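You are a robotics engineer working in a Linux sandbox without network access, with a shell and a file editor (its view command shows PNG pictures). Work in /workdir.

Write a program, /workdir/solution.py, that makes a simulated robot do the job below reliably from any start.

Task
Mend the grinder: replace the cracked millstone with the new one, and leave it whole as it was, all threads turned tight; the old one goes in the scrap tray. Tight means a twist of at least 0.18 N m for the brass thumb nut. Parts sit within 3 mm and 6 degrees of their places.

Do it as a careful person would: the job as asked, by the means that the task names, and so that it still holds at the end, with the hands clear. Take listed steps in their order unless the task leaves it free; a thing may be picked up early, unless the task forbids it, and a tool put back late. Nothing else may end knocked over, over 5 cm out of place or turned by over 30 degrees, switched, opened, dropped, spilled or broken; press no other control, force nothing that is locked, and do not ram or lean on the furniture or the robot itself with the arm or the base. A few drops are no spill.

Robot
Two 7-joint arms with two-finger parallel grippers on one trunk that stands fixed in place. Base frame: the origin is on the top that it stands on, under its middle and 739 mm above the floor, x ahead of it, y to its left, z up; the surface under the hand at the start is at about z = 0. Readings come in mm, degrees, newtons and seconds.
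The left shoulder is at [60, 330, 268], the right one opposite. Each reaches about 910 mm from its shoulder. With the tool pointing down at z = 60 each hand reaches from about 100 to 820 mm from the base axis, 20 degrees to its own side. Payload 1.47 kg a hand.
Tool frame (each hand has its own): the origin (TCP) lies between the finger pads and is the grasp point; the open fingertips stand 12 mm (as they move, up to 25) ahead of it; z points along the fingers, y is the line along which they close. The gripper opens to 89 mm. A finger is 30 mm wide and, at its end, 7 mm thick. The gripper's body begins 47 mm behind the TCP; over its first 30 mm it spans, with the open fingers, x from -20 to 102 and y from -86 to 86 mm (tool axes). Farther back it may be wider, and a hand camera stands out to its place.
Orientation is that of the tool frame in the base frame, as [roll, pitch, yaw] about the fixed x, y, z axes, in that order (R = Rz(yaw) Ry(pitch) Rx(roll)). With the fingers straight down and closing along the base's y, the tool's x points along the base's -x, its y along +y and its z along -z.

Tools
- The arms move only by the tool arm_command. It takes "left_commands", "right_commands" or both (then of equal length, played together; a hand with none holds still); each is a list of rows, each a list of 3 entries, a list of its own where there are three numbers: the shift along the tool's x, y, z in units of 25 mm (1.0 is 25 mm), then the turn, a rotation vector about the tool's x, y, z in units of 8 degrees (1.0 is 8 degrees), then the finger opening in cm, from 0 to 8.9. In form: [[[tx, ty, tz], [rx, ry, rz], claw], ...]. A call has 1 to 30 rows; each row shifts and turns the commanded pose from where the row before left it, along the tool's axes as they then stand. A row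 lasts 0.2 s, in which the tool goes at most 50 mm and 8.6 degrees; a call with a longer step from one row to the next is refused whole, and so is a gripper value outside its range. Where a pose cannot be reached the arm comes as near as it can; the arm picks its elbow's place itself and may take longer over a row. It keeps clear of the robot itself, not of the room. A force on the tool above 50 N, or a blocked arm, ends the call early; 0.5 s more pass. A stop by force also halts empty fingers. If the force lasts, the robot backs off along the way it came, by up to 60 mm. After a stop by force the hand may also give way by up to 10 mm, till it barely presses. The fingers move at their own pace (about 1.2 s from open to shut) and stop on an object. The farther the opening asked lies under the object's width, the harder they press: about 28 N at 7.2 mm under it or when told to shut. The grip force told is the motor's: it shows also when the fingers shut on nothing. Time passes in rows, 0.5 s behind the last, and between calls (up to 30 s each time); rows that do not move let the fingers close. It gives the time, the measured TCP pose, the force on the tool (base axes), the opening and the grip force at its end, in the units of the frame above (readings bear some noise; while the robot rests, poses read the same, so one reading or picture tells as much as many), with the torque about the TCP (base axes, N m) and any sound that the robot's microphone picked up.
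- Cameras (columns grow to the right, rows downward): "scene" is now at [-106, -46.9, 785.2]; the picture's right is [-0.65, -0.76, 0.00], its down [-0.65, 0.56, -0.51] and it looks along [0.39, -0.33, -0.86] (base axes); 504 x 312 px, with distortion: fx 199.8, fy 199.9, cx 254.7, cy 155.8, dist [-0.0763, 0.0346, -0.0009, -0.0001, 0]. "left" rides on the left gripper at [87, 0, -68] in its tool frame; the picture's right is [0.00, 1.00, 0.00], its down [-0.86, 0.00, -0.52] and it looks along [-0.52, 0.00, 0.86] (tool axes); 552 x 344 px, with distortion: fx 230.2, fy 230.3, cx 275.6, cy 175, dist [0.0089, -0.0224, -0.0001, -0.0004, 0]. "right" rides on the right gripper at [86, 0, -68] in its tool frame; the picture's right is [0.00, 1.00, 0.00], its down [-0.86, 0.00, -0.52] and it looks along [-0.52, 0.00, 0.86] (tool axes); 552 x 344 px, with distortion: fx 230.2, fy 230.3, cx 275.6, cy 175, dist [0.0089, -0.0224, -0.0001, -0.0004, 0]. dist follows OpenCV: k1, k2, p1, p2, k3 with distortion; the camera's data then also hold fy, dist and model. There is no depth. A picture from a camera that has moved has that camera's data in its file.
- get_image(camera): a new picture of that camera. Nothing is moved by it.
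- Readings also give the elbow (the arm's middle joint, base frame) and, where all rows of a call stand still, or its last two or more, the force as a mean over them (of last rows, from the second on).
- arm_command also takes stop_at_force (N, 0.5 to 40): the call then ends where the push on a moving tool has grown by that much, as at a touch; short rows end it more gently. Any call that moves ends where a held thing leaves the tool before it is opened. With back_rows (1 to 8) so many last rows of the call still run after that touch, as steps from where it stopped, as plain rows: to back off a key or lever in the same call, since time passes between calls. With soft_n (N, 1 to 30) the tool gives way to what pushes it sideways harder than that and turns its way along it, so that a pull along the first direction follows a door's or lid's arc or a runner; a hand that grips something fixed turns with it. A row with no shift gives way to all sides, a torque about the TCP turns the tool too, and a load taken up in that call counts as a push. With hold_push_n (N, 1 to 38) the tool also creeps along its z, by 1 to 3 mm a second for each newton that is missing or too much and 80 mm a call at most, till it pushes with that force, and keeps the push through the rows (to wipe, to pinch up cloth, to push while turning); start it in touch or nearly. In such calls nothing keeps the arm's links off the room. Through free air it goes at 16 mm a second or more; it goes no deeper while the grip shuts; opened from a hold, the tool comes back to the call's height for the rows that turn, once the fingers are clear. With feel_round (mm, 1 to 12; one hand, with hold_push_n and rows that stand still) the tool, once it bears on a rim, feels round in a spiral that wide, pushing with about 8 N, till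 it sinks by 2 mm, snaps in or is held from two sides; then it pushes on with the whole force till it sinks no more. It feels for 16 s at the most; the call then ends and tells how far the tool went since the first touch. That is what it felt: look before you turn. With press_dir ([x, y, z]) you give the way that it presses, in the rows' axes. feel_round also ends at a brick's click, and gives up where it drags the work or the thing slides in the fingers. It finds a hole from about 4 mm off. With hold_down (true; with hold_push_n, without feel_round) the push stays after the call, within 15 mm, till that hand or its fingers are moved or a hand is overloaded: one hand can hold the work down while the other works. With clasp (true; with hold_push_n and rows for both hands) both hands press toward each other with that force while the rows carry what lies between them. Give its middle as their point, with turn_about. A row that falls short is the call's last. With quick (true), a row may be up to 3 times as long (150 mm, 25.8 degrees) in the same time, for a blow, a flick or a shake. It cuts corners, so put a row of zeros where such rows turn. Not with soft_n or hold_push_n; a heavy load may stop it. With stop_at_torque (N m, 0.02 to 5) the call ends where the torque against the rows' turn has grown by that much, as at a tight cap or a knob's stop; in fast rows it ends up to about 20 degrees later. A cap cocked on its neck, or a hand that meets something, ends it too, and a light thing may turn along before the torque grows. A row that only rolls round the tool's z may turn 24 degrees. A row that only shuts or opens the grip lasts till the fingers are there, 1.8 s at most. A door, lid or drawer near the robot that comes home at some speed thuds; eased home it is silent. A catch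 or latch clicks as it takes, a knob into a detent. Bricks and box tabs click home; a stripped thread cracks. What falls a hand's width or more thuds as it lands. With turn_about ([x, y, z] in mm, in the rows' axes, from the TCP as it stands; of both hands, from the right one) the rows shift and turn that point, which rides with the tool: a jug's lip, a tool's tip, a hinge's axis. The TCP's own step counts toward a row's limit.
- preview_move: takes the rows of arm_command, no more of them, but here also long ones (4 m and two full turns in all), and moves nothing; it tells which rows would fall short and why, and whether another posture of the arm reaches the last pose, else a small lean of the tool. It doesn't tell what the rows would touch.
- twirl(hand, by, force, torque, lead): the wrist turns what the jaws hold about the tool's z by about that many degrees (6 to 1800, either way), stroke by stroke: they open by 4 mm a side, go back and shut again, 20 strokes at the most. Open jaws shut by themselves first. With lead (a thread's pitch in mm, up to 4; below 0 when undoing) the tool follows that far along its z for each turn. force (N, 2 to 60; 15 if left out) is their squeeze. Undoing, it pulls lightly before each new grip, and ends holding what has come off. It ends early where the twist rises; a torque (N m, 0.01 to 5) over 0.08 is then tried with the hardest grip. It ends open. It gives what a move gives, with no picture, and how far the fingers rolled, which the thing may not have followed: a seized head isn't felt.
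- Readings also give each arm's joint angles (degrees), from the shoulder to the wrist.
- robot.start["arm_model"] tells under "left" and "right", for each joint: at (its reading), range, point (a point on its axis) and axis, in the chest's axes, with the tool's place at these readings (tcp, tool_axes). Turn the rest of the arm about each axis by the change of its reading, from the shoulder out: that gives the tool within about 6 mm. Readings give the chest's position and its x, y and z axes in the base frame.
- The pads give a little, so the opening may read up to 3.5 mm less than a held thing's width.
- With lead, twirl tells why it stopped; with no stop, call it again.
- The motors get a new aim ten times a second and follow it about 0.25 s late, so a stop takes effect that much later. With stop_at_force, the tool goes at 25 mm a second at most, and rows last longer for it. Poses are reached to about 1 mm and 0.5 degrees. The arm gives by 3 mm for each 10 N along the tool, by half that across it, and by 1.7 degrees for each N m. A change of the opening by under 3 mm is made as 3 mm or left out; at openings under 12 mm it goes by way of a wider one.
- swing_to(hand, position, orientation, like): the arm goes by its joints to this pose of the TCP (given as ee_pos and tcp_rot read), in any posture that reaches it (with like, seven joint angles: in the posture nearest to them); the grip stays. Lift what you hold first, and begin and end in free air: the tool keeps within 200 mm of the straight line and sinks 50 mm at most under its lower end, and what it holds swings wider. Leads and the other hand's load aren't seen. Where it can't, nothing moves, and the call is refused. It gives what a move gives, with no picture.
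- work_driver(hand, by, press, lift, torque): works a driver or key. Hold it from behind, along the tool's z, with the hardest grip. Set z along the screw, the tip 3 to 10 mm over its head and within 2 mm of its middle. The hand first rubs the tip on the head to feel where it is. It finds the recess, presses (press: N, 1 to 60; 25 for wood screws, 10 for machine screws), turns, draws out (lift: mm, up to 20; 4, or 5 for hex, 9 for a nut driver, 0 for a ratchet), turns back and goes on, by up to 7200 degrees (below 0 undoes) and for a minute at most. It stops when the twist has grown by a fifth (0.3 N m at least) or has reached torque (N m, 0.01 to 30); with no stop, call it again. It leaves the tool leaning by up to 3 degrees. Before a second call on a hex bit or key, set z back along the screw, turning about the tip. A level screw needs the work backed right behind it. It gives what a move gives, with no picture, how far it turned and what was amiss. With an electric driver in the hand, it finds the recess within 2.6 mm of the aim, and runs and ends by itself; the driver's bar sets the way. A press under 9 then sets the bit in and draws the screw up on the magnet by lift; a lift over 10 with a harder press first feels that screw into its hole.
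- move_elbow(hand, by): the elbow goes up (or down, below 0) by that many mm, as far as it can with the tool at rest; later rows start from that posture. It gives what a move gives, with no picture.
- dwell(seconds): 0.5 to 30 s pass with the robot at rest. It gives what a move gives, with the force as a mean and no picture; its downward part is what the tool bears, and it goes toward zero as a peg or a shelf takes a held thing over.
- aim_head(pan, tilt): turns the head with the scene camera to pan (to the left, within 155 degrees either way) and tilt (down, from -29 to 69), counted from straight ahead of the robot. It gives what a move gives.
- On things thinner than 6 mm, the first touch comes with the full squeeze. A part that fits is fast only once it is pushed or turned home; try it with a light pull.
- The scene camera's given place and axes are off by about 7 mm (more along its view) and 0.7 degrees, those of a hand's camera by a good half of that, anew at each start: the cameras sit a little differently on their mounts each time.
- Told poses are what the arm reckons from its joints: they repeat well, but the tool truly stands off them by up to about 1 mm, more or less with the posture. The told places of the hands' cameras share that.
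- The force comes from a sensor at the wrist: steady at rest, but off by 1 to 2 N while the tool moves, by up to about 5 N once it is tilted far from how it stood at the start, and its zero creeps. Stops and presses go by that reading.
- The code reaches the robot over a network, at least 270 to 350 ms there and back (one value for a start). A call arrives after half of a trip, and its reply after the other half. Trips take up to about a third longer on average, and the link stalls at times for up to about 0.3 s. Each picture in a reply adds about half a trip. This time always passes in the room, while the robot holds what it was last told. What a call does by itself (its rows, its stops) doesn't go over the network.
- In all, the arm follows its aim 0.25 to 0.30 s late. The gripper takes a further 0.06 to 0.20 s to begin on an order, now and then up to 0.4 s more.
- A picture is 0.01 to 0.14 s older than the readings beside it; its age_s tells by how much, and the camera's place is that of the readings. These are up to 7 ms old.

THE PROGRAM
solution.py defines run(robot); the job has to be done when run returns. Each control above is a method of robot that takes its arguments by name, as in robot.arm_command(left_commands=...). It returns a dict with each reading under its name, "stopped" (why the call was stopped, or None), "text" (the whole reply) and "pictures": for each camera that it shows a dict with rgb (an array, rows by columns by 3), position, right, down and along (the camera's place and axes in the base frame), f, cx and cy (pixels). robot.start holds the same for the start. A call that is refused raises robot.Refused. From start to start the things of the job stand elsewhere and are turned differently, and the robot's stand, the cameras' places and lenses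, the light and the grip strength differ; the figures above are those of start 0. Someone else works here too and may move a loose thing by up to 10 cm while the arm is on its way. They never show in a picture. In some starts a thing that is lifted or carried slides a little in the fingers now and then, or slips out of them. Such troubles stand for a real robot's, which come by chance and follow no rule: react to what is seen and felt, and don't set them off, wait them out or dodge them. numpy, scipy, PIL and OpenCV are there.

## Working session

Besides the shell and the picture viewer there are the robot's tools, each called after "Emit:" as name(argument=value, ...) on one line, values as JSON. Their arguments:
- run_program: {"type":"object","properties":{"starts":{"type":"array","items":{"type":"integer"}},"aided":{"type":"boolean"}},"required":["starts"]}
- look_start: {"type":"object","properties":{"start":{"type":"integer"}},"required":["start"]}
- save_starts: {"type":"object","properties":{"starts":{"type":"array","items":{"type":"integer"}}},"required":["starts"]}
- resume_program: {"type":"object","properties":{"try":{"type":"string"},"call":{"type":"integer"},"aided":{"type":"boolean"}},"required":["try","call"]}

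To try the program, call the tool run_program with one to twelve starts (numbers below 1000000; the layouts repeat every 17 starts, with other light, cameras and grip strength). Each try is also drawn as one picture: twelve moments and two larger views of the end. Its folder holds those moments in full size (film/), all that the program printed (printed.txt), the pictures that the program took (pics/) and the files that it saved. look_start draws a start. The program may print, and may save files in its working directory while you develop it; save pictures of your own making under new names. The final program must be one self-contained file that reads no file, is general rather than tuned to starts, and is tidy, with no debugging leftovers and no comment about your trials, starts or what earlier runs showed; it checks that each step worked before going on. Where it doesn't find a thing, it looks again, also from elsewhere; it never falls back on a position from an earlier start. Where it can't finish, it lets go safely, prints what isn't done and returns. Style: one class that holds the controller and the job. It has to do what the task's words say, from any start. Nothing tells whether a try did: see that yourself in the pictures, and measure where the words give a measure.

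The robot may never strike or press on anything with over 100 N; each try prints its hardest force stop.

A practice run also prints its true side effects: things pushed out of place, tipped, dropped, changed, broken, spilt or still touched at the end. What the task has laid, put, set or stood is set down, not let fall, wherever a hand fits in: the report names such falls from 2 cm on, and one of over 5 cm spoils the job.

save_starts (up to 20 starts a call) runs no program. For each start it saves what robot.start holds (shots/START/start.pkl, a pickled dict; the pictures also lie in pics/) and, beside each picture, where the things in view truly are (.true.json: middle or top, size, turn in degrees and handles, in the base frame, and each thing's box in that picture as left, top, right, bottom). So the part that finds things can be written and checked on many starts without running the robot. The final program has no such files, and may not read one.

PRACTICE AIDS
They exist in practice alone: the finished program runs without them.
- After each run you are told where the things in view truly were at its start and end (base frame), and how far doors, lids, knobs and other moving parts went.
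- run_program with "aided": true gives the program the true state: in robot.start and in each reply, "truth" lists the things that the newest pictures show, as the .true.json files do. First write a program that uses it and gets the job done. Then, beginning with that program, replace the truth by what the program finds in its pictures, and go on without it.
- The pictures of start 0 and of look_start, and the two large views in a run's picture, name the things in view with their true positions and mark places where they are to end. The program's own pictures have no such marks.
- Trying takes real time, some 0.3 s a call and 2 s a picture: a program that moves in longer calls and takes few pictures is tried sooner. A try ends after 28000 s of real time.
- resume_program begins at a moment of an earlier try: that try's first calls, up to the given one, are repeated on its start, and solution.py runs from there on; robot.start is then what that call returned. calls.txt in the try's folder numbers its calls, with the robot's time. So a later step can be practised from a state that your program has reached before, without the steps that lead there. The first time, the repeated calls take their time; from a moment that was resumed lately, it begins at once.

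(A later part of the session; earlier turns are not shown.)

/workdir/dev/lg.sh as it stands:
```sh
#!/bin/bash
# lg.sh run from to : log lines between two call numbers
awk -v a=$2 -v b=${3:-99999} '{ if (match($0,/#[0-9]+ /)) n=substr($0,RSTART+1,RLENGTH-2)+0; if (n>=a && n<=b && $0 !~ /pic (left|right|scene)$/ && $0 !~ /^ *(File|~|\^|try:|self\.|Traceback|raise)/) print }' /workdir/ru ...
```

Emit:
run_program(starts=[0,1,2,3,6,7,8,9,12,16], aided=true)

```text
start 0: the program ran to its end; ended at 460 s after 195 calls; force stops 0; side effects: none; picture: runs/018_start0/film.png
truly, at the start (base frame, mm): new millstone middle [309.0, -299.0, 9.0], turned 163.0 degrees; grey runner stone middle [202.0, -194.0, 112.0], turned -45.0 degrees; stone cover middle [202.0, -194.0, 116.0], turned -45.0 degrees; grinder hopper middle [202.0, -194.0, 163.0], turned -45.0 degrees; grinder crank middle [228.0, -221.0, 219.0], turned -45.0 degrees; brass thumb nut middle [202.0, -194.0, 219.0], turned -45.0 degrees; scrap top [393.0, -468.0, 4.0], turned 135.0 degrees
truly, at the end (base frame, mm): new millstone middle [350.0, -264.0, 9.0], turned 163.0 degrees; grey runner stone middle [100.0, 130.0, 9.0], turned -64.0 degrees; stone cover middle [490.0, 40.0, 31.0], turned 12.0 degrees; grinder hopper middle [341.0, 40.0, 28.0], turned -36.0 degrees; grinder crank middle [207.0, 36.0, 20.0], turned -112.0 degrees; brass thumb nut middle [340.0, -80.0, 8.0], turned -101.0 degrees; cracked millstone middle [392.0, -467.0, 13.0], turned -114.0 degrees; scrap top [393.0, -468.0, 4.0], turned 135.0 degrees; grinder base middle [202.0, -194.0, 109.0], turned -45.0 degrees; scrap tray middle [393.0, -468.0, 11.0], turned 135.0 degrees; grinder leaflet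 middle [614.0, -279.0, 133.0], turned -48.0 degrees
   self.pick(name, self.ferry_hand(name, self.places[name], [name]), 0)
                    ~~~~~~~~~~~~~~~^^^^^^^^^^^^^^^^^^^^^^^^^^^^^^^^^
  File "solution.py", line 1223, in ferry_hand
    raise RuntimeError(f"no hand has room for the {name}")
RuntimeError: no hand has room for the new millstone

calls 196 time 458.8 cpu 38

start 1: the program ran to its end; ended at 76 s after 25 calls; force stops 0; side effects: none; picture: runs/018_start1/film.png
truly, at the start (base frame, mm): new millstone middle [279.0, -9.0, 9.0], turned -13.0 degrees; grey runner stone middle [205.0, 120.0, 112.0], turned -90.0 degrees; stone cover middle [205.0, 120.0, 116.0], turned -90.0 degrees; grinder hopper middle [205.0, 120.0, 163.0], turned -90.0 degrees; grinder crank middle [205.0, 82.0, 219.0], turned -90.0 degrees; brass thumb nut middle [205.0, 120.0, 219.0], turned -90.0 degrees; scrap top [186.0, -175.0, 4.0], turned -106.0 degrees; grinder leaflet middle [545.0, -140.0, 133.0], turned -102.0 degrees; grinder base middle [205.0, 120.0, 109.0], turned -90.0 degrees; scrap tray middle [186.0, -175.0, 11.0], turned -106.0 degrees
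truly, at the end (base frame, mm): new millstone middle [279.0, -9.0, 9.0], turned -13.0 degrees; stone cover middle [205.0, 120.0, 116.0], turned -90.0 degrees; grinder hopper middle [205.0, 120.0, 163.0], turned -90.0 degrees; grinder crank middle [205.0, 82.0, 219.0], turned -90.0 degrees; brass thumb nut middle [205.0, 120.0, 219.0], turned -90.0 degrees; scrap top [186.0, -175.0, 4.0], turned -106.0 degrees; grinder base middle [205.0, 120.0, 109.0], turned -90.0 degrees; scrap tray middle [186.0, -175.0, 11.0], turned -106.0 degrees
uring handling of the above exception, another exception occurred:

Traceback (most recent call last):
  File "solution.py", line 1419, in run
    try: job.run()
         ~~~~~~~^^
  File "solution.py", line 1305, in run
    raise RuntimeError(trouble)
RuntimeError: the right hand finds no free way

calls 26 time 75.6 cpu 31

start 2: the program ran to its end; ended at 395 s after 169 calls; force stops 0; side effects: pm runner is still touched; picture: runs/018_start2/film.png
truly, at the start (base frame, mm): new millstone middle [276.0, -345.0, 9.0], turned -131.0 degrees; stone cover middle [166.0, -159.0, 116.0], turned -45.0 degrees; grinder hopper middle [166.0, -159.0, 163.0], turned -45.0 degrees; grinder crank middle [193.0, -186.0, 219.0], turned -45.0 degrees; brass thumb nut middle [166.0, -159.0, 219.0], turned -45.0 degrees; scrap top [357.0, -482.0, 4.0], turned -43.0 degrees; scrap tray middle [357.0, -482.0, 11.0], turned -43.0 degrees; grinder leaflet middle [591.0, -289.0, 133.0], turned -41.0 degrees
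truly, at the end (base frame, mm): new millstone middle [276.0, -345.0, 9.0], turned -131.0 degrees; grey runner stone middle [32.0, 142.0, 269.0], turned -94.0 degrees; stone cover middle [430.0, 10.0, 31.0], turned -60.0 degrees; grinder hopper middle [309.0, 100.0, 28.0], turned -44.0 degrees; grinder crank middle [225.0, 155.0, 10.0], turned -95.0 degrees; brass thumb nut middle [280.0, -20.0, 8.0], turned -102.0 degrees; cracked millstone middle [166.0, -159.0, 94.0], turned -45.0 degrees; scrap top [357.0, -482.0, 4.0], turned -43.0 degrees; grinder base middle [166.0, -159.0, 109.0], turned -45.0 degrees
ve exception, another exception occurred:

Traceback (most recent call last):
  File "solution.py", line 1419, in run
    try: job.run()
         ~~~~~~~^^
  File "solution.py", line 1305, in run
    raise RuntimeError(trouble)
RuntimeError: the right hand was stopped on its way: the arm fell short

calls 170 time 394.5 cpu 40

start 3: the program ran to its end; ended at 520 s after 214 calls; force stops 0; side effects: none; picture: runs/018_start3/film.png
truly, at the start (base frame, mm): new millstone middle [375.0, -282.0, 9.0], turned -149.0 degrees; grey runner stone middle [201.0, -194.0, 112.0], turned -45.0 degrees; stone cover middle [201.0, -194.0, 116.0], turned -45.0 degrees; grinder hopper middle [201.0, -194.0, 163.0], turned -45.0 degrees; grinder crank middle [228.0, -221.0, 219.0], turned -45.0 degrees; brass thumb nut middle [201.0, -194.0, 219.0], turned -45.0 degrees; scrap top [254.0, -442.0, 4.0], turned 174.0 degrees; scrap tray middle [254.0, -442.0, 11.0], turned 174.0 degrees; grinder leaflet middle [525.0, -161.0, 133.0], turned -44.0 degrees
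truly, at the end (base frame, mm): new millstone middle [203.0, -194.0, 94.0], turned -32.0 degrees; grey runner stone middle [423.0, -590.0, 9.0], turned -145.0 degrees; stone cover middle [460.0, -470.0, 31.0], turned -109.0 degrees; grinder hopper middle [161.0, 99.0, 28.0], turned -13.0 degrees; grinder crank middle [322.0, 127.0, 20.0], turned -119.0 degrees; brass thumb nut middle [250.0, 10.0, 8.0], turned -77.0 degrees; cracked millstone middle [254.0, -442.0, 13.0], turned -128.0 degrees; scrap top [254.0, -442.0, 4.0], turned 174.0 degrees; scrap tray middle [254.0, -442.0, 11.0], turned 174.0 degrees
uring handling of the above exception, another exception occurred:

Traceback (most recent call last):
  File "solution.py", line 1419, in run
    try: job.run()
         ~~~~~~~^^
  File "solution.py", line 1305, in run
    raise RuntimeError(trouble)
RuntimeError: the right hand finds no free way

calls 215 time 520.1 cpu 39

start 6: the program ran to its end; ended at 441 s after 199 calls; force stops 0; side effects: none; picture: runs/018_start6/film.png
truly, at the start (base frame, mm): new millstone middle [275.0, -281.0, 9.0], turned -27.0 degrees; grey runner stone middle [255.0, -130.0, 112.0], turned -90.0 degrees; stone cover middle [255.0, -130.0, 116.0], turned -90.0 degrees; grinder hopper middle [255.0, -130.0, 163.0], turned -90.0 degrees; grinder crank middle [255.0, -168.0, 219.0], turned -90.0 degrees; brass thumb nut middle [255.0, -130.0, 219.0], turned -90.0 degrees; scrap top [257.0, -450.0, 4.0], turned -89.0 degrees; grinder leaflet middle [525.0, -423.0, 133.0], turned -87.0 degrees; scrap tray middle [257.0, -450.0, 11.0], turned -89.0 degrees; grinder base middle [255.0, -130.0, 109.0], turned -90.0 degrees
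truly, at the end (base frame, mm): new millstone middle [275.0, -281.0, 9.0], turned -27.0 degrees; grey runner stone middle [309.0, 160.0, 9.0], turned -13.0 degrees; stone cover middle [161.0, 100.0, 31.0], turned -59.0 degrees; grinder hopper middle [401.0, 39.0, 28.0], turned -89.0 degrees; grinder crank middle [460.0, -71.0, 20.0], turned -146.0 degrees; brass thumb nut middle [280.0, 41.0, 8.0], turned -143.0 degrees; cracked millstone middle [255.0, -129.0, 94.0], turned -89.0 degrees; scrap top [257.0, -450.0, 4.0], turned -89.0 degrees
he above exception, another exception occurred:

Traceback (most recent call last):
  File "solution.py", line 1419, in run
    try: job.run()
         ~~~~~~~^^
  File "solution.py", line 1305, in run
    raise RuntimeError(trouble)
RuntimeError: the right hand has no room at the cracked millstone

calls 200 time 441.2 cpu 39

start 7: the program ran to its end; ended at 840 s after 354 calls; force stops 0; side effects: none; picture: runs/018_start7/film.png
truly, at the start (base frame, mm): new millstone middle [195.0, -338.0, 9.0], turned -61.0 degrees; grey runner stone middle [166.0, -159.0, 112.0], turned -45.0 degrees; stone cover middle [166.0, -159.0, 116.0], turned -45.0 degrees; grinder hopper middle [166.0, -159.0, 163.0], turned -45.0 degrees; grinder crank middle [193.0, -186.0, 219.0], turned -45.0 degrees; brass thumb nut middle [166.0, -159.0, 219.0], turned -45.0 degrees; scrap top [326.0, -490.0, 4.0], turned -29.0 degrees; grinder leaflet middle [507.0, -252.0, 133.0], turned -40.0 degrees; scrap tray middle [326.0, -490.0, 11.0], turned -29.0 degrees
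truly, at the end (base frame, mm): new millstone middle [167.0, -158.0, 94.0], turned -3.0 degrees; stone cover middle [167.0, -157.0, 116.0], turned -45.0 degrees; grinder hopper middle [167.0, -156.0, 163.0], turned -47.0 degrees; grinder crank middle [193.0, -185.0, 219.0], turned -46.0 degrees; brass thumb nut middle [166.0, -158.0, 219.0], turned -23.0 degrees; cracked millstone middle [323.0, -488.0, 13.0], turned -133.0 degrees; scrap top [326.0, -490.0, 4.0], turned -29.0 degrees
calls 355 time 840.3 cpu 41

start 8: the program ran to its end; ended at 660 s after 282 calls; force stops 0; side effects: pm nut is still touched; picture: runs/018_start8/film.png
truly, at the start (base frame, mm): new millstone middle [424.0, 77.0, 9.0], turned 84.0 degrees; grey runner stone middle [265.0, 131.0, 112.0], turned 45.0 degrees; stone cover middle [265.0, 131.0, 116.0], turned 45.0 degrees; grinder hopper middle [265.0, 131.0, 163.0], turned 45.0 degrees; grinder crank middle [292.0, 157.0, 219.0], turned 45.0 degrees; brass thumb nut middle [265.0, 131.0, 219.0], turned 45.0 degrees; scrap top [528.0, 283.0, 4.0], turned 66.0 degrees; grinder leaflet middle [350.0, 543.0, 133.0], turned 60.0 degrees; grinder base middle [265.0, 131.0, 109.0], turned 45.0 degrees
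truly, at the end (base frame, mm): grey runner stone middle [265.0, 129.0, 112.0], turned 46.0 degrees; stone cover middle [264.0, 130.0, 116.0], turned 46.0 degrees; grinder hopper middle [265.0, 129.0, 163.0], turned 46.0 degrees; grinder crank middle [292.0, 158.0, 216.0], turned 45.0 degrees; brass thumb nut middle [263.0, 127.0, 270.0], turned 88.0 degrees; cracked millstone middle [526.0, 282.0, 13.0], turned 76.0 degrees; scrap top [528.0, 283.0, 4.0], turned 66.0 degrees; grinder base middle [265.0, 130.0, 109.0], turned 45.0 degrees; scrap tray middle [528.0, 283.0, 11.0], turned 66.0 degrees
andling of the above exception, another exception occurred:

Traceback (most recent call last):
  File "solution.py", line 1419, in run
    try: job.run()
         ~~~~~~~^^
  File "solution.py", line 1305, in run
    raise RuntimeError(trouble)
RuntimeError: the nut doesn't lie well in the fingers

calls 283 time 659.3 cpu 42

start 9: the program ran to its end; ended at 498 s after 206 calls; force stops 0; side effects: none; picture: runs/018_start9/film.png
truly, at the start (base frame, mm): new millstone middle [300.0, -195.0, 9.0], turned 137.0 degrees; grey runner stone middle [201.0, -124.0, 112.0], turned -45.0 degrees; stone cover middle [201.0, -124.0, 116.0], turned -45.0 degrees; grinder hopper middle [201.0, -124.0, 163.0], turned -45.0 degrees; grinder crank middle [228.0, -150.0, 219.0], turned -45.0 degrees; brass thumb nut middle [201.0, -124.0, 219.0], turned -45.0 degrees; scrap top [363.0, -355.0, 4.0], turned -147.0 degrees; grinder base middle [201.0, -124.0, 109.0], turned -45.0 degrees; grinder leaflet middle [576.0, -202.0, 133.0], turned -32.0 degrees
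truly, at the end (base frame, mm): new millstone middle [300.0, -195.0, 9.0], turned 137.0 degrees; grey runner stone middle [250.0, -529.0, 9.0], turned -147.0 degrees; stone cover middle [280.0, 190.0, 31.0], turned -94.0 degrees; grinder hopper middle [160.0, 101.0, 28.0], turned -23.0 degrees; grinder crank middle [408.0, 101.0, 20.0], turned -128.0 degrees; brass thumb nut middle [280.0, 39.0, 8.0], turned -98.0 degrees; cracked millstone middle [580.0, 40.0, 9.0], turned 25.0 degrees; grinder leaflet middle [576.0, -202.0, 133.0], turned -32.0 degrees; grinder base middle [202.0, -124.0, 109.0], turned -45.0 degrees
gain
    self.survey()
    ~~~~~~~~~~~^^
  File "solution.py", line 1401, in f
    try: r = f0(self, *a, **k)
             ~~^^^^^^^^^^^^^^^
  File "solution.py", line 809, in survey
    raise RuntimeError(f"can't find the {' and the '.join(sorted(self.strayed))}")
RuntimeError: can't find the tray

calls 207 time 495.6 cpu 69

start 12: the program ran to its end; ended at 124 s after 41 calls; force stops 0; side effects: none; picture: runs/018_start12/film.png
truly, at the start (base frame, mm): new millstone middle [147.0, 29.0, 9.0], turned 1.0 degrees; stone cover middle [155.0, 170.0, 116.0], turned -90.0 degrees; grinder hopper middle [155.0, 170.0, 163.0], turned -90.0 degrees; grinder crank middle [155.0, 132.0, 219.0], turned -90.0 degrees; brass thumb nut middle [155.0, 170.0, 219.0], turned -90.0 degrees; scrap top [8.0, -147.0, 4.0], turned -108.0 degrees; grinder leaflet middle [515.0, -77.0, 133.0], turned -91.0 degrees; grinder base middle [155.0, 170.0, 109.0], turned -90.0 degrees
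truly, at the end (base frame, mm): new millstone middle [147.0, 29.0, 9.0], turned 1.0 degrees; stone cover middle [155.0, 170.0, 116.0], turned -90.0 degrees; grinder hopper middle [155.0, 170.0, 163.0], turned -90.0 degrees; grinder crank middle [155.0, 132.0, 219.0], turned -90.0 degrees; brass thumb nut middle [155.0, 170.0, 219.0], turned -90.0 degrees; scrap top [8.0, -147.0, 4.0], turned -108.0 degrees; grinder base middle [155.0, 170.0, 109.0], turned -90.0 degrees
uring handling of the above exception, another exception occurred:

Traceback (most recent call last):
  File "solution.py", line 1419, in run
    try: job.run()
         ~~~~~~~^^
  File "solution.py", line 1305, in run
    raise RuntimeError(trouble)
RuntimeError: the right hand finds no free way

calls 42 time 123.9 cpu 50

start 16: the program ran to its end; ended at 779 s after 305 calls; force stops 0; side effects: pm runner is still touched; picture: runs/018_start16/film.png
truly, at the start (base frame, mm): new millstone middle [202.0, 16.0, 9.0], turned -159.0 degrees; stone cover middle [155.0, 170.0, 116.0], turned -90.0 degrees; grinder hopper middle [155.0, 170.0, 163.0], turned -90.0 degrees; grinder crank middle [155.0, 132.0, 219.0], turned -90.0 degrees; brass thumb nut middle [155.0, 170.0, 219.0], turned -90.0 degrees; scrap top [80.0, -170.0, 4.0], turned -85.0 degrees; grinder leaflet middle [500.0, -70.0, 133.0], turned -98.0 degrees
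truly, at the end (base frame, mm): new millstone middle [156.0, 170.0, 94.0], turned -115.0 degrees; grey runner stone middle [157.0, 170.0, 217.0], turned -99.0 degrees; stone cover middle [460.0, -440.0, 31.0], turned -139.0 degrees; grinder hopper middle [309.0, -379.0, 28.0], turned -141.0 degrees; grinder crank middle [265.0, -204.0, 20.0], turned -114.0 degrees; brass thumb nut middle [339.0, 190.0, 8.0], turned -141.0 degrees; cracked millstone middle [79.0, -170.0, 13.0], turned -71.0 degrees; scrap top [80.0, -170.0, 4.0], turned -85.0 degrees; grinder base middle [155.0, 170.0, 109.0], turned -90.0 degrees; scrap tray middle [80.0, -170.0, 11.0], turned -85.0 degrees; grinder leaflet middle [500.0, -70.0, 133.0], turned -98.0 degrees
dling of the above exception, another exception occurred:

Traceback (most recent call last):
  File "solution.py", line 1419, in run
    try: job.run()
         ~~~~~~~^^
  File "solution.py", line 1305, in run
    raise RuntimeError(trouble)
RuntimeError: the runner stone doesn't go into its seat

calls 306 time 778.9 cpu 59
```

```bash
cd /workdir; W=170 dev/lg.sh 018_start7 186 | grep -v -E "n=1 .* op (7|8|3|4)[0-9]\.[0-9] $" | sed -E 's/yaw [-0-9.]+ tilt 0.0 //; s/ [0-9.]+s$//; s/ Tz [-0-9.]+//' | head -175
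```

```text
 #186 432s cmd r n=6 [194.4 -334.3 105.8] [0.3 38. 0. ] F [0.6 0.8 0.3] op 79.5 
 = locate new millstone at [194.4 -338.1 -0.6] ERR [-0.6 -0.1 -0.6] ty -61.0 tilt 0 {'match': 0.95, 'fit': 0.66}
 #188 436s cmd r n=16 saf=4.0 [195.3 -338.3 36.2] [-0.4 38.2 -0.1] F [0.6 0.8 0. ] op 79.5 
 #189 438s cmd r n=1 [195.4 -338.3 36.3] [-0.4 38.2 -0.1] F [0.7 1.2 0.6] op 58.0 
 #190 440s cmd r n=5 [194.6 -337.5 105.6] [-0.4 38.2 -0.1] F [0.6 0.9 -1.3] op 58.0 
> put_on
 #191 446s cmd r n=25 [166.5 -157.5 269.3] [58.2 38.1 -0.2] F [-0.6 0. 0.5] op 58.0 
 = locate_load new millstone at [165.9 -158. 232.8] yaw 58.2 tilt 0.2 ERR [-0.1 0. -0.2] ty -3.0 tilt 0 {'fit': 0.59} off [21.9 -0.1 29.2]
 = locate_base base at [166.3 -157.9 -0.3] ERR [1.1 0.3 -0.3] ty -45.0 tilt 0 {'match': 0.58, 'fit': 0.59}
 #193 450s cmd r n=28 saf=2 [166.9 -157.2 245.7] [58.1 38.2 0.3] F [-0.9 0. 1.6] op 58.0 STOP row 13 : the force on the tool change
 #194 453s cmd r n=26 saf=2 [166.3 -157. 245.9] [58.2 38.3 -0.2] F [-0.1 -0.5 1.8] op 58.0 STOP row 8 : force
 #195 458s cmd r n=26 saf=2 [167. -158.1 234.6] [58.1 38.2 -0.2] F [-0.2 0.2 0.2] op 58.0 STOP row 21 : the force on the tool change
 #196 460s cmd r n=21 saf=2 [167. -157.5 236.5] [58.2 38.7 0.4] F [-1.7 -2.3 1.1] op 58.0 STOP row 4 : force
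 #197 461s cmd r n=21 saf=2 [167.4 -157.8 239.1] [58.3 38.1 -0.2] F [-1.9 -2.7 1.4] op 58.0 STOP row 3 : force
 #198 462s cmd r n=21 saf=2 [167.4 -157.8 238.9] [58.3 38.1 -0.2] F [-0.3 0. 0.4] op 58.0 STOP row 2 : force
 #199 464s cmd r n=21 saf=2 [166.6 -157.6 241.3] [58.3 38.3 -0.2] F [-1.7 -1.9 0.5] op 58.0 STOP row 4 : force
 #200 465s cmd r n=22 saf=2 [166.4 -157.5 241.4] [58.2 38.4 -0.1] F [-0.7 0.1 0.3] op 58.0 STOP row 2 : force
 #201 466s cmd r n=23 saf=2 [167.3 -157.4 243.9] [58.1 38.7 -0.1] F [-1.4 -2.1 1. ] op 58.0 STOP row 4 : force
 #202 468s cmd r n=25 saf=2 [166.8 -155.4 246.4] [58.2 37.6 0.2] F [-0.1 -0.2 0.9] op 58.0 STOP row 5 : force
 #203 470s cmd r n=26 saf=2 [168.7 -155.6 249.6] [58.2 38.2 -0.4] F [-0.2 0.1 0.4] op 58.0 STOP row 4 : force
 #204 472s cmd r n=26 saf=2 [166. -156.9 245.9] [58.2 38.3 0.2] F [0.5 -0.1 1.6] op 58.0 STOP row 9 : force
 #205 475s cmd r n=26 saf=2 [167.9 -156. 246.3] [58.2 38.3 0.1] F [-0.3 0.2 1.9] op 58.0 STOP row 9 : force
 #206 480s cmd r n=26 saf=2 [164.8 -158.5 235.2] [58.2 38.3 0.1] F [-0.1 0.2 2.2] op 58.0 STOP row 19 : the force on the tool change
 !! put_on LookupError("the new millstone doesn't go into its seat") 
> back_off
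 #207 482s cmd r n=7 saf=15 [165.4 -157.8 269.6] [58.2 38.3 0.1] F [-0.3 0.4 0.4] op 58.0 
> put_on
 #208 483s cmd r n=1 [166.8 -157.7 269.5] [58.2 37.7 -0.4] F [-0.4 0.1 0.5] op 58.0 
 = locate_load new millstone at [166.2 -157.8 232.8] yaw 58.2 tilt 0.6 ERR [-1.2 0.2 -0.2] ty -3.0 tilt 0 {'fit': 0.68} off [22.1 -0.2 29.3]
 = locate_base base at [166.2 -158. -0.3] ERR [1. 0.3 -0.3] ty -45.0 tilt 0 {'match': 0.57, 'fit': 0.59}
 #210 489s cmd r n=28 saf=2 [166.9 -157.4 236. ] [58.2 38.3 0.1] F [-0.4 0.3 0.4] op 58.0 STOP row 22 : the force on the tool change
 #211 492s cmd r n=21 saf=2 [166.3 -157.9 233. ] [58.2 38.3 0.1] F [-0.2 0.3 0.6] op 58.0 STOP row 12 : the force on the tool change
 #212 494s cmd r n=19 saf=2 [167.6 -157.9 236.2] [58.2 38.3 0.1] F [-0.5 -0.1 0.7] op 58.0 STOP row 4 : force
 #213 495s cmd r n=21 saf=2 [166.6 -157.4 236.8] [58.1 38.6 0.2] F [-1.1 -3.3 1.2] op 58.0 STOP row 3 : force
 #214 496s cmd r n=21 saf=2 [166.5 -157.4 236.5] [58.1 38.6 0.2] F [-0.2 0.1 0.3] op 58.0 STOP row 2 : force
 #215 498s cmd r n=21 saf=2 [167. -157.5 239. ] [58.1 38.8 0.2] F [-1.8 -2. 1.9] op 58.0 STOP row 3 : force
 #216 499s cmd r n=21 saf=2 [167.1 -157.7 239.3] [58.1 38.5 0.2] F [-0.1 0. 0.7] op 58.0 STOP row 2 : force
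 #217 500s cmd r n=21 saf=2 [166.8 -157.2 241.5] [58.1 38.7 0.2] F [-1.4 -2. 0. ] op 58.0 STOP row 3 : force
 #218 501s cmd r n=23 saf=2 [166.7 -157.2 241.5] [58.1 38.7 0.2] F [-0.4 0.1 0.7] op 58.0 STOP row 2 : force
 #219 503s cmd r n=23 saf=2 [166.9 -157.3 244.3] [58.1 38.5 -0.2] F [-1.5 -2.2 1.3] op 58.0 STOP row 4 : force
 #220 505s cmd r n=25 saf=2 [168.5 -155.5 246.2] [58. 38. 0.3] F [-0.5 0.4 2. ] op 58.0 STOP row 7 : force
 #221 508s cmd r n=26 saf=2 [166.8 -155.5 246.4] [58.6 38. -0.2] F [-0.4 0.7 2. ] op 58.0 STOP row 8 : force
 #222 514s cmd r n=26 saf=2 [166.6 -158.8 207.8] [58.1 38.5 -0.2] F [-0.4 0.3 0.5] op 58.0 
 #223 519s cmd r n=26 saf=2 [166.9 -158.8 121.5] [58.1 38. 0.3] F [-0.4 0.9 1.7] op 58.0 STOP row 23 : the force on the tool change
 > release_seated
 #225 522s cmd r n=4 [166.9 -159.3 166.5] [58. 37.9 -0.2] F [-0.4 0.2 1.7] op 72.5 
 = locate_base base at [166.3 -157.9 -0.1] ERR [1.1 0.4 -0.1] ty -45.0 tilt 0 {'match': 0.7, 'fit': 0.65}
 = locate_mounted new millstone at [166.7 -158. 84.5] ERR [-0.2 0.3 -0.5] ty -3.0 tilt 0 {'fit': 0.62}
 #227 525s cmd r n=7 [167.9 -158.6 268.6] [58. 37.8 0.3] F [-0.2 0.4 1.3] op 80.3 
> fetch runner stone
 > pick runner stone right 38
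 #228 529s cmd r n=15 [248.2 221.5 99.2] [11.7 38.3 0. ] F [0.5 0.9 0.9] op 80.3 
 = locate runner stone at [250.6 220.6 -0.3] ERR [1.7 0.2 -0.3] ty -92.0 tilt 0 {'match': 0.76, 'fit': 0.61}
 #230 533s cmd r n=15 saf=4.0 [251.2 220.2 29.7] [11.2 38.3 0. ] F [0.1 1. 0.5] op 80.3 
 #231 536s cmd r n=1 [251.4 220.1 29.6] [11.1 38.1 -0.2] F [0.3 0.6 1.2] op 56.3 
 #232 537s cmd r n=5 [251. 220.3 100. ] [11.1 37.9 0.4] F [0.6 0.4 -0.8] op 56.3 
> put_on
 #233 542s cmd r n=16 [237.7 69. 289.8] [29.2 37.7 0. ] F [-0.2 0.5 -0.3] op 56.3 
 #234 545s cmd r n=15 [166.2 -156.4 262.7] [58. 38. -0.5] F [-0.3 0. 0.7] op 56.3 
 = locate_load runner stone at [165.7 -156.9 232.7] yaw 58.0 tilt 0.3 ERR [0.4 -0.5 -0.3] ty -45.0 tilt 0 {'fit': 0.67} off [17.9 0.1 24. ]
 = locate_base base at [166.4 -158. -0.1] ERR [1.1 0.2 -0.1] ty -45.0 tilt 0 {'match': 0.65, 'fit': 0.56}
 #236 552s cmd r n=26 saf=2 [167.3 -157.2 216.4] [58.1 38.6 -0. ] F [-0.5 0.3 0.5] op 56.3 
 #237 558s cmd r n=26 saf=2 [167.7 -157.3 132.5] [58.6 38.1 0. ] F [0. 0.1 2. ] op 56.3 STOP row 24 : the force on the tool change
 > release_seated
 #239 561s cmd r n=4 [167. -156.5 178.4] [58.6 38. -0. ] F [-0.4 0.5 1.6] op 71.6 
 = locate_base base at [166.2 -158. -0.3] ERR [1. 0.4 -0.3] ty -45.0 tilt 0 {'match': 0.7, 'fit': 0.68}
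 = locate_mounted runner stone at [166.7 -157.9 102. ] ERR [-0.1 0.3 -1. ] ty -45.0 tilt 0 {'fit': 0.62}
 #241 564s cmd r n=6 [167.2 -156.4 262.2] [58.6 38. -0. ] F [-0.3 0.1 1.4] op 79.5 
> fetch cover
 > pick cover right 38
 #242 567s cmd r n=13 [490.9 38.7 119.2] [100.7 38.2 -0.1] F [-0.6 -0.9 1.6] op 88.7 
 = locate cover at [490.2 40.2 0.2] ERR [0.1 -0.2 0.2] ty -2.0 tilt 0 {'match': 0.66, 'fit': 0.76}
 #244 572s cmd r n=15 saf=4.0 [489.8 40.6 50.1] [100.7 38.2 -0.1] F [-0.7 -1.1 2.3] op 88.7 
 #245 574s cmd r n=1 [489.9 40.9 50.4] [100.7 38.2 0. ] F [-1.2 -1.1 2.5] op 69.9 
 #246 576s cmd r n=5 [490.1 40.8 119.6] [100.7 38.1 -0.1] F [-0.6 -0.9 -1.7] op 69.9 
> put_on
 #247 581s cmd r n=21 [166.3 -158.2 282.1] [58.5 38. -0.1] F [-0.2 0.5 -1.4] op 69.9 
 = locate_load cover at [165.4 -159.8 231.3] yaw 58.5 tilt 0.3 ERR [0.2 -0.3 0.3] ty -44.0 tilt 0 {'fit': 0.76} off [29.8 0.1 41.2]
 = locate_base base at [166.3 -158.1 -0.3] ERR [0.9 0.3 -0.3] ty -45.0 tilt 0 {'match': 0.71, 'fit': 0.48}
 #249 588s cmd r n=24 saf=2 [167.8 -155.6 167.3] [58. 38.1 -0.1] F [-0.1 0. -1.2] op 69.9 
 #250 592s cmd r n=23 saf=2 [167.9 -156.2 135.3] [58.1 38.5 0.4] F [0. 0.2 -1. ] op 69.9 STOP row 20 : the force on the tool change
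 > release_seated
 #252 595s cmd r n=4 [167.6 -156.3 180.6] [58. 38.4 -0.2] F [-0.1 0.3 1.6] op 84.4 
 = locate_base base at [165.8 -158.4 -0.1] ERR [0.4 0.5 -0.1] ty -45.0 tilt 0 {'match': 0.71, 'fit': 0.59}
 = locate_mounted cover at [166.1 -158.3 84.4] ERR [-0.7 0.6 -0.6] ty -44.0 tilt 0 {'fit': 0.67}
 #254 598s cmd r n=7 [167.7 -156.4 282.3] [58. 38.4 -0.2] F [-0.2 0.1 1.5] op 88.4 
> fetch hopper
 > pick hopper right 38
 #255 602s cmd r n=12 [159.8 100.1 128.7] [76.6 38. 0.4] F [-0.6 -0.1 1.9] op 79.5 
 = locate hopper at [159.9 100. -0.3] ERR [0. 0.1 -0.3] ty -27.0 tilt 0 {'match': 0.86, 'fit': 0.8}
 #257 606s cmd r n=15 saf=4.0 [159.4 100.4 58.6] [77.1 38.2 -0.3] F [-0.6 -0.3 1.8] op 79.5 
 #258 608s cmd r n=1 [159.4 100.3 58.9] [77.1 38.2 -0.4] F [-0.4 -0.4 2.2] op 56.0 
 #259 610s cmd r n=5 [159.3 99.7 129.7] [77.1 37.9 -0.2] F [-0.4 -0.2 1. ] op 56.0 
> put_on
 #260 615s cmd r n=18 [163.9 -157.6 291.7] [58. 38.3 0.1] F [0. 0.1 0.8] op 56.0 
 = locate_load hopper at [163.7 -157.5 233. ] yaw 58.0 tilt 0.5 ERR [-0.6 0.2 0. ] ty -47.0 tilt 1 {'fit': 0.71} off [36.4 -0.3 46. ]
 = locate_base base at [165.9 -158.4 -0.1] ERR [0.4 0.4 -0.1] ty -45.0 tilt 0 {'match': 0.67, 'fit': 0.49}
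 #262 620s cmd r n=19 saf=2 [166.5 -158.5 208. ] [58.1 38.3 0.2] F [0.2 0.2 0.7] op 56.0 
 #263 624s cmd r n=18 saf=2 [166.7 -158.4 194.2] [58.1 38.3 0.1] F [-0.4 0. 2.4] op 56.0 STOP row 15 : the force on the tool change
 > release_seated
 #265 627s cmd r n=4 [166.6 -158. 239.3] [58.2 38.4 0.1] F [-0.5 0.2 1.7] op 71.6 
 = locate_base base at [165.7 -158.6 -0.1] ERR [0.2 0.4 -0.1] ty -45.0 tilt 0 {'match': 0.7, 'fit': 0.63}
 = locate_mounted hopper at [165.9 -158.7 134.7] ERR [-0.6 -0.3 -0.3] ty -47.0 tilt 0 {'fit': 0.75}
 #267 629s cmd r n=4 [167.3 -158.3 291.7] [58.2 38.5 0.1] F [-0.3 -0.2 1.6] op 80.3 
> fetch crank
 > pick crank right 0
 #268 633s cmd r n=15 [369.5 132. 96.6] [56.4 -0. -0.2] F [0.1 -0.7 0.1] op 42.3 
 = locate crank at [370.4 131.1 0.2] ERR [0.2 -0.4 0.2] ty -123.0 tilt 0 {'match': 0.79, 'fit': 0.79}
 #270 638s cmd r n=15 saf=4.0 [369.7 131. 26.7] [55.9 -0.1 -0.2] F [-0.3 -0.5 0.3] op 42.3 
 #271 639s cmd r n=1 [369.7 130.9 26.9] [56. -0.1 -0.2] F [-0.1 -0.5 0.2] op 19.1 
 #272 641s cmd r n=5 [369.8 131.4 97.2] [56. -0.1 0.3] F [-0.2 -0.5 -0.7] op 19.1 
> put_on
 #273 646s cmd r n=21 [166.2 -158.7 276.7] [134.1 -0.3 -0.5] F [-0.1 -0.7 -0.7] op 19.1 
 = locate_load crank at [165.5 -158.3 249.6] yaw -45.8 tilt 0.3 ERR [0.1 0.3 -0.5] ty -45.0 tilt 0 {'fit': 0.65} off [0.6 0. 27.1]
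 = locate_base base at [166.2 -158.2 -0.1] ERR [0.5 -0.7 -0.1] ty -45.0 tilt 0 {'match': 0.79, 'fit': 0.65}
 #275 651s cmd r n=28 saf=2 [166.4 -158.7 236.2] [135. -0. 0.1] F [-0.6 -0.8 0.1] op 19.1 STOP row 16 : the force on the tool change
 #276 653s cmd r n=21 saf=2 [166.6 -158.2 236.7] [135. -0. 0.1] F [-0.6 -0.4 0.6] op 19.1 STOP row 8 : force
 #277 658s cmd r n=22 saf=2 [166.9 -159.3 225.8] [134.5 -0.5 -0. ] F [-0.4 -0.5 0.6] op 19.1 STOP row 20 : the force on the tool change
 > release_seated
 #279 661s cmd r n=4 [167. -159.3 271.2] [134.6 -0.5 0. ] F [-0.4 -0.4 -0.3] op 34.5 
 = locate_base base at [166.2 -158.1 0. ] ERR [0.5 -0.8 0. ] ty -45.0 tilt 0 {'match': 0.73, 'fit': 0.66}
 = locate_mounted crank at [166.2 -158.2 199.1] yaw -45.6 tilt 5.9 ERR [-0. 0.4 -0.9] ty -45.0 tilt 5 {'fit': 0.55}
> fetch nut
 > pick nut right 0
 #282 667s cmd r n=12 [250.6 10.9 97.2] [60.7 -0. -0.1] F [0. -0.9 0. ] op 48.4 
 = locate nut at [250.4 10.4 -0.1] ERR [0.6 -0.1 -0.1] ty -97.0 tilt 0 {'match': 0.98, 'fit': 0.76}
 #284 671s cmd r n=16 saf=4.0 [250.5 10.8 27. ] [60.9 -0.1 0.4] F [0. -0.4 0.2] op 48.4 
 #285 673s cmd r n=1 [250.5 10.8 27.1] [60.9 -0.1 0.4] F [-0.2 -0.6 0.1] op 26.1 
 #286 675s cmd r n=5 [250.5 9.8 96.4] [60.9 -0.2 -0.1] F [-0.1 -0.5 -1.1] op 26.1 
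> put_on
 #287 679s cmd r n=18 [166.5 -157.8 287.6] [146.4 -0.2 0. ] F [-0.4 -0.1 -0.7] op 26.1 
 = locate_load nut at [166.6 -158. 260.3] yaw 146.4 tilt 0.4 ERR [0.3 0.2 -0.7] ty -11.0 tilt 0 {'fit': 0.7} off [-0.3 -0.1 27.3]
 = locate_base base at [166.2 -158. 0. ] ERR [0.4 -0.9 0. ] ty -45.0 tilt 0 {'match': 0.76, 'fit': 0.65}
 #289 684s cmd r n=18 saf=2 [166. -158.3 243.8] [146.3 -0.1 -0.1] F [-0.4 -1.1 0.1] op 26.1 STOP row 17 : the force on the tool change
 > start_thread
 #290 687s cmd r n=9 hold_push_n=3 [166.6 -158.9 243.7] [-29. -0. 0.1] F [1.7 -3.6 1.3] op 26.1 
 #291 688s cmd r n=10 saf=4 [166.6 -158.9 243.7] [-29.3 -0.1 0.1] F [2. -3.4 1. ] op 26.1 STOP row 4 : force
 > run_down
 #293 693s cmd r n=9 [166.4 -158. 243.3] [143.6 -0. -0.4] F [0.1 -0.7 -0.3] op 41.2 
 #295 695s cmd r n=1 [166. -158.4 243.7] [148.1 -0.1 -0. ] F [-0.9 -1.1 0.3] op 26.1 
 #296 699s cmd r n=10 stop_at_torque=0.08 [166.7 -158.9 243.3] [-32.4 -0.3 -0. ] F [5.6 -5.1 0. ] op 26.1 
 #298 704s cmd r n=9 [166.1 -158.1 243.8] [144.1 -0.1 0.1] F [0. -0.5 0.2] op 39.1 
 #300 707s cmd r n=1 [165.8 -158.6 242.9] [148.1 -0.1 -0. ] F [-0.6 -1. 0.1] op 26.1 
 #301 711s cmd r n=10 stop_at_torque=0.08 [166.8 -158.8 242.3] [-32.3 -0.2 0.1] F [2.2 -4.1 0. ] op 26.1 
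 #303 716s cmd r n=9 [165.6 -157.9 242.9] [144. -0. 0.1] F [-0.2 -0.4 0.3] op 39.1 
 #305 718s cmd r n=1 [166.4 -158.9 242.9] [147.9 0. 0.1] F [-0.4 -0.7 0.1] op 26.1 
 #306 723s cmd r n=10 stop_at_torque=0.08 [166.4 -158.8 242.5] [-31.9 0.1 0.1] F [0.2 0.6 -3. ] op 26.1 
 #308 728s cmd r n=9 [166.3 -158.4 243.4] [143.3 0.1 0.1] F [0.1 -0.5 -0.1] op 39.1 
 #310 731s cmd r n=1 [166. -158.4 241.7] [148.1 0.2 0. ] F [-0.3 -0.6 0.4] op 26.1 
 #311 735s cmd r n=10 stop_at_torque=0.08 [166.5 -158.7 241.2] [-32.4 0.1 0.1] F [2.6 -3.9 0.8] op 26.1 
 #313 739s cmd r n=9 [165.7 -158.1 242. ] [144.1 0.2 -0.1] F [0.1 -0.5 0.2] op 39.1 
 #315 742s cmd r n=1 [165.9 -158.1 241.7] [147.8 -0.4 -0.4] F [-1.3 -3.8 0.7] op 26.1 
 #316 745s cmd r n=10 stop_at_torque=0.08 [166.8 -158.9 241.1] [-32.2 -0.1 -0.2] F [3. -3. 0.9] op 26.1 
 #318 750s cmd r n=9 [167. -158.3 241.4] [143.3 -0.4 -0.1] F [-0.3 -0.2 0. ] op 39.1 
 #320 752s cmd r n=1 [165.3 -157.9 240.8] [148.2 0.1 -0.3] F [-1.1 -2.3 0.2] op 26.1 
 #321 756s cmd r n=10 stop_at_torque=0.08 [167.3 -159.3 240.2] [-31.9 -0.5 0.1] F [5.8 -4.2 -0.2] op 26.1 
 #323 760s cmd r n=9 [165.6 -158.2 240.9] [143.4 -0. 0.1] F [0. -0.3 0.2] op 39.1 
 #325 763s cmd r n=1 [165.6 -158.2 240.7] [148.2 0.3 -0. ] F [0.4 0.1 0.1] op 26.1 
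 #326 768s cmd r n=10 stop_at_torque=0.08 [166.8 -158.9 240.4] [-32.2 -0. -0. ] F [2.2 -3.1 0.1] op 26.1 
 #328 772s cmd r n=9 [166.3 -158.2 240.1] [143.6 -0. -0. ] F [-0.4 -0.3 0.4] op 39.1 
 #330 775s cmd r n=1 [166.1 -158.4 240.4] [148.2 0.1 0. ] F [-1.1 -2.3 0.4] op 26.1 
 #331 779s cmd r n=10 stop_at_torque=0.08 [166.6 -158.7 239.9] [-31.9 -0. 0.1] F [4.2 -2.8 0. ] op 26.1 
 #333 784s cmd r n=9 [166. -158.2 240.3] [143.9 -0. 0. ] F [0.2 -0.1 -0.2] op 39.1 
 #335 787s cmd r n=1 [166. -158.4 239.4] [148. 0.2 -0.1] F [0. -1.1 0.3] op 26.1 
 #336 791s cmd r n=10 stop_at_torque=0.08 [166.4 -158.8 239.1] [-32.3 -0.1 0. ] F [3.8 -2.3 0.2] op 26.1 
 #338 796s cmd r n=9 [165.9 -158. 239.4] [143.4 -0. 0. ] F [0.1 -0.1 0.2] op 39.1 
 #340 798s cmd r n=1 [165.8 -158.4 239.4] [148.4 0.1 -0. ] F [-0.7 -2.1 0.4] op 26.1 
 #341 803s cmd r n=10 stop_at_torque=0.08 [166.5 -158.9 239. ] [-31.9 -0.2 0.1] F [3.8 -2. 0. ] op 26.1 
 #343 807s cmd r n=9 [166.5 -158.4 239.4] [143.7 0.1 0.1] F [-0.1 -0.7 0.3] op 39.1 
 #345 810s cmd r n=1 [165.7 -158.2 238.6] [148.2 0.2 -0.4] F [-0.6 -1.4 0.6] op 26.1 
 #346 813s cmd r n=10 stop_at_torque=0.08 [166.9 -159. 238.4] [-30.3 -0. -0.1] F [-1.2 -0.9 1.3] op 26.1 STOP row 10 : the torque grew by the amoun
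 #348 817s cmd r n=6 [167.1 -158.9 238.2] [83.4 -0. -0.2] F [0.2 -0.5 0.1] op 39.1 
 #350 831s twirl r by=180 force=40 torque=0.26 lead=1 [166. -159. 238.2] [75.7 -0.2 0. ] F [0.3 -0.2 0.2] op 41.5 STOP the twist at the wrist rose to the torque 
 fingers rolled: 10.0 | strokes: 2
 #352 834s cmd r n=4 [166. -159.3 288.4] [75.7 -0.3 0. ] F [0. 0.1 -0.2] op 48.7 
```

```bash
cd /workdir; tail -12 runs/018_start7/log.txt | cut -c1-400; cat runs/018_start7/printed.txt | tail -5; ls runs/018_start7
```

```text
      #346 813s cmd r n=10 stop_at_torque=0.08 [ 166.9 -159.   238.4] [-30.3  -0.   -0.1] F [-1.2 -0.9  1.3] Tz -0.06 op 26.1 STOP stopped in row 10 (right hand): the torque grew by the amoun
      #347 815s cmd r n=1 [ 166.8 -159.1  238.3] [-30.1  -0.   -0.1] F [-0.2  0.   0.2] Tz -0.02 op 39.1 
      #348 817s cmd r n=6 [ 167.1 -158.9  238.2] [83.4 -0.  -0.2] F [ 0.2 -0.5  0.1] Tz -0.02 op 39.1 
      #349 818s cmd r n=1 [ 166.  -159.1  238.5] [88.4  0.1  0.1] F [ 0.  -0.5  0.3] Tz -0.01 op 39.1 
      #350 831s twirl r by=180 force=40 torque=0.26 lead=1 [ 166.  -159.   238.2] [75.7 -0.2  0. ] F [ 0.3 -0.2  0.2] Tz -0.01 op 41.5 STOP the twist at the wrist rose to the torque asked for
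           fingers rolled: 10.0 | strokes: 2
      #351 833s cmd r n=1 [ 166.  -159.   238.2] [75.7 -0.2  0. ] F [ 0.2 -0.4 -0.1] Tz -0.01 op 48.7 
      #352 834s cmd r n=4 [ 166.  -159.3  288.4] [75.7 -0.3  0. ] F [ 0.   0.1 -0.2] Tz -0.02 op 48.7 
      #353 pic right
      = locate_base base at [ 165.9 -158.1    0.1] yaw -45.0 tilt 0.0 ERR [-0.1  0.1  0.1] true yaw -45.0 tilt 0 {'match': 0.8, 'fit': 0.74}  0.2s
      = locate_mounted nut at [ 165.7 -157.9  210.6] yaw -45.0 tilt 0.0 ERR [ 0.1  0.3 -0.4] true yaw -23.0 tilt 0 {'fit': 0.75}  0.0s
#354 840s cmd r n=21 [ 342.  -432.2  599.8] [-19.7 -30.7  -0.1] F [-0.5 -2.   0. ] Tz 0.14 op 48.7 
calls 355 time 840.3 cpu 41
calls.txt
film
film.png
log.pkl
log.txt
pics
printed.txt
solution.py
```

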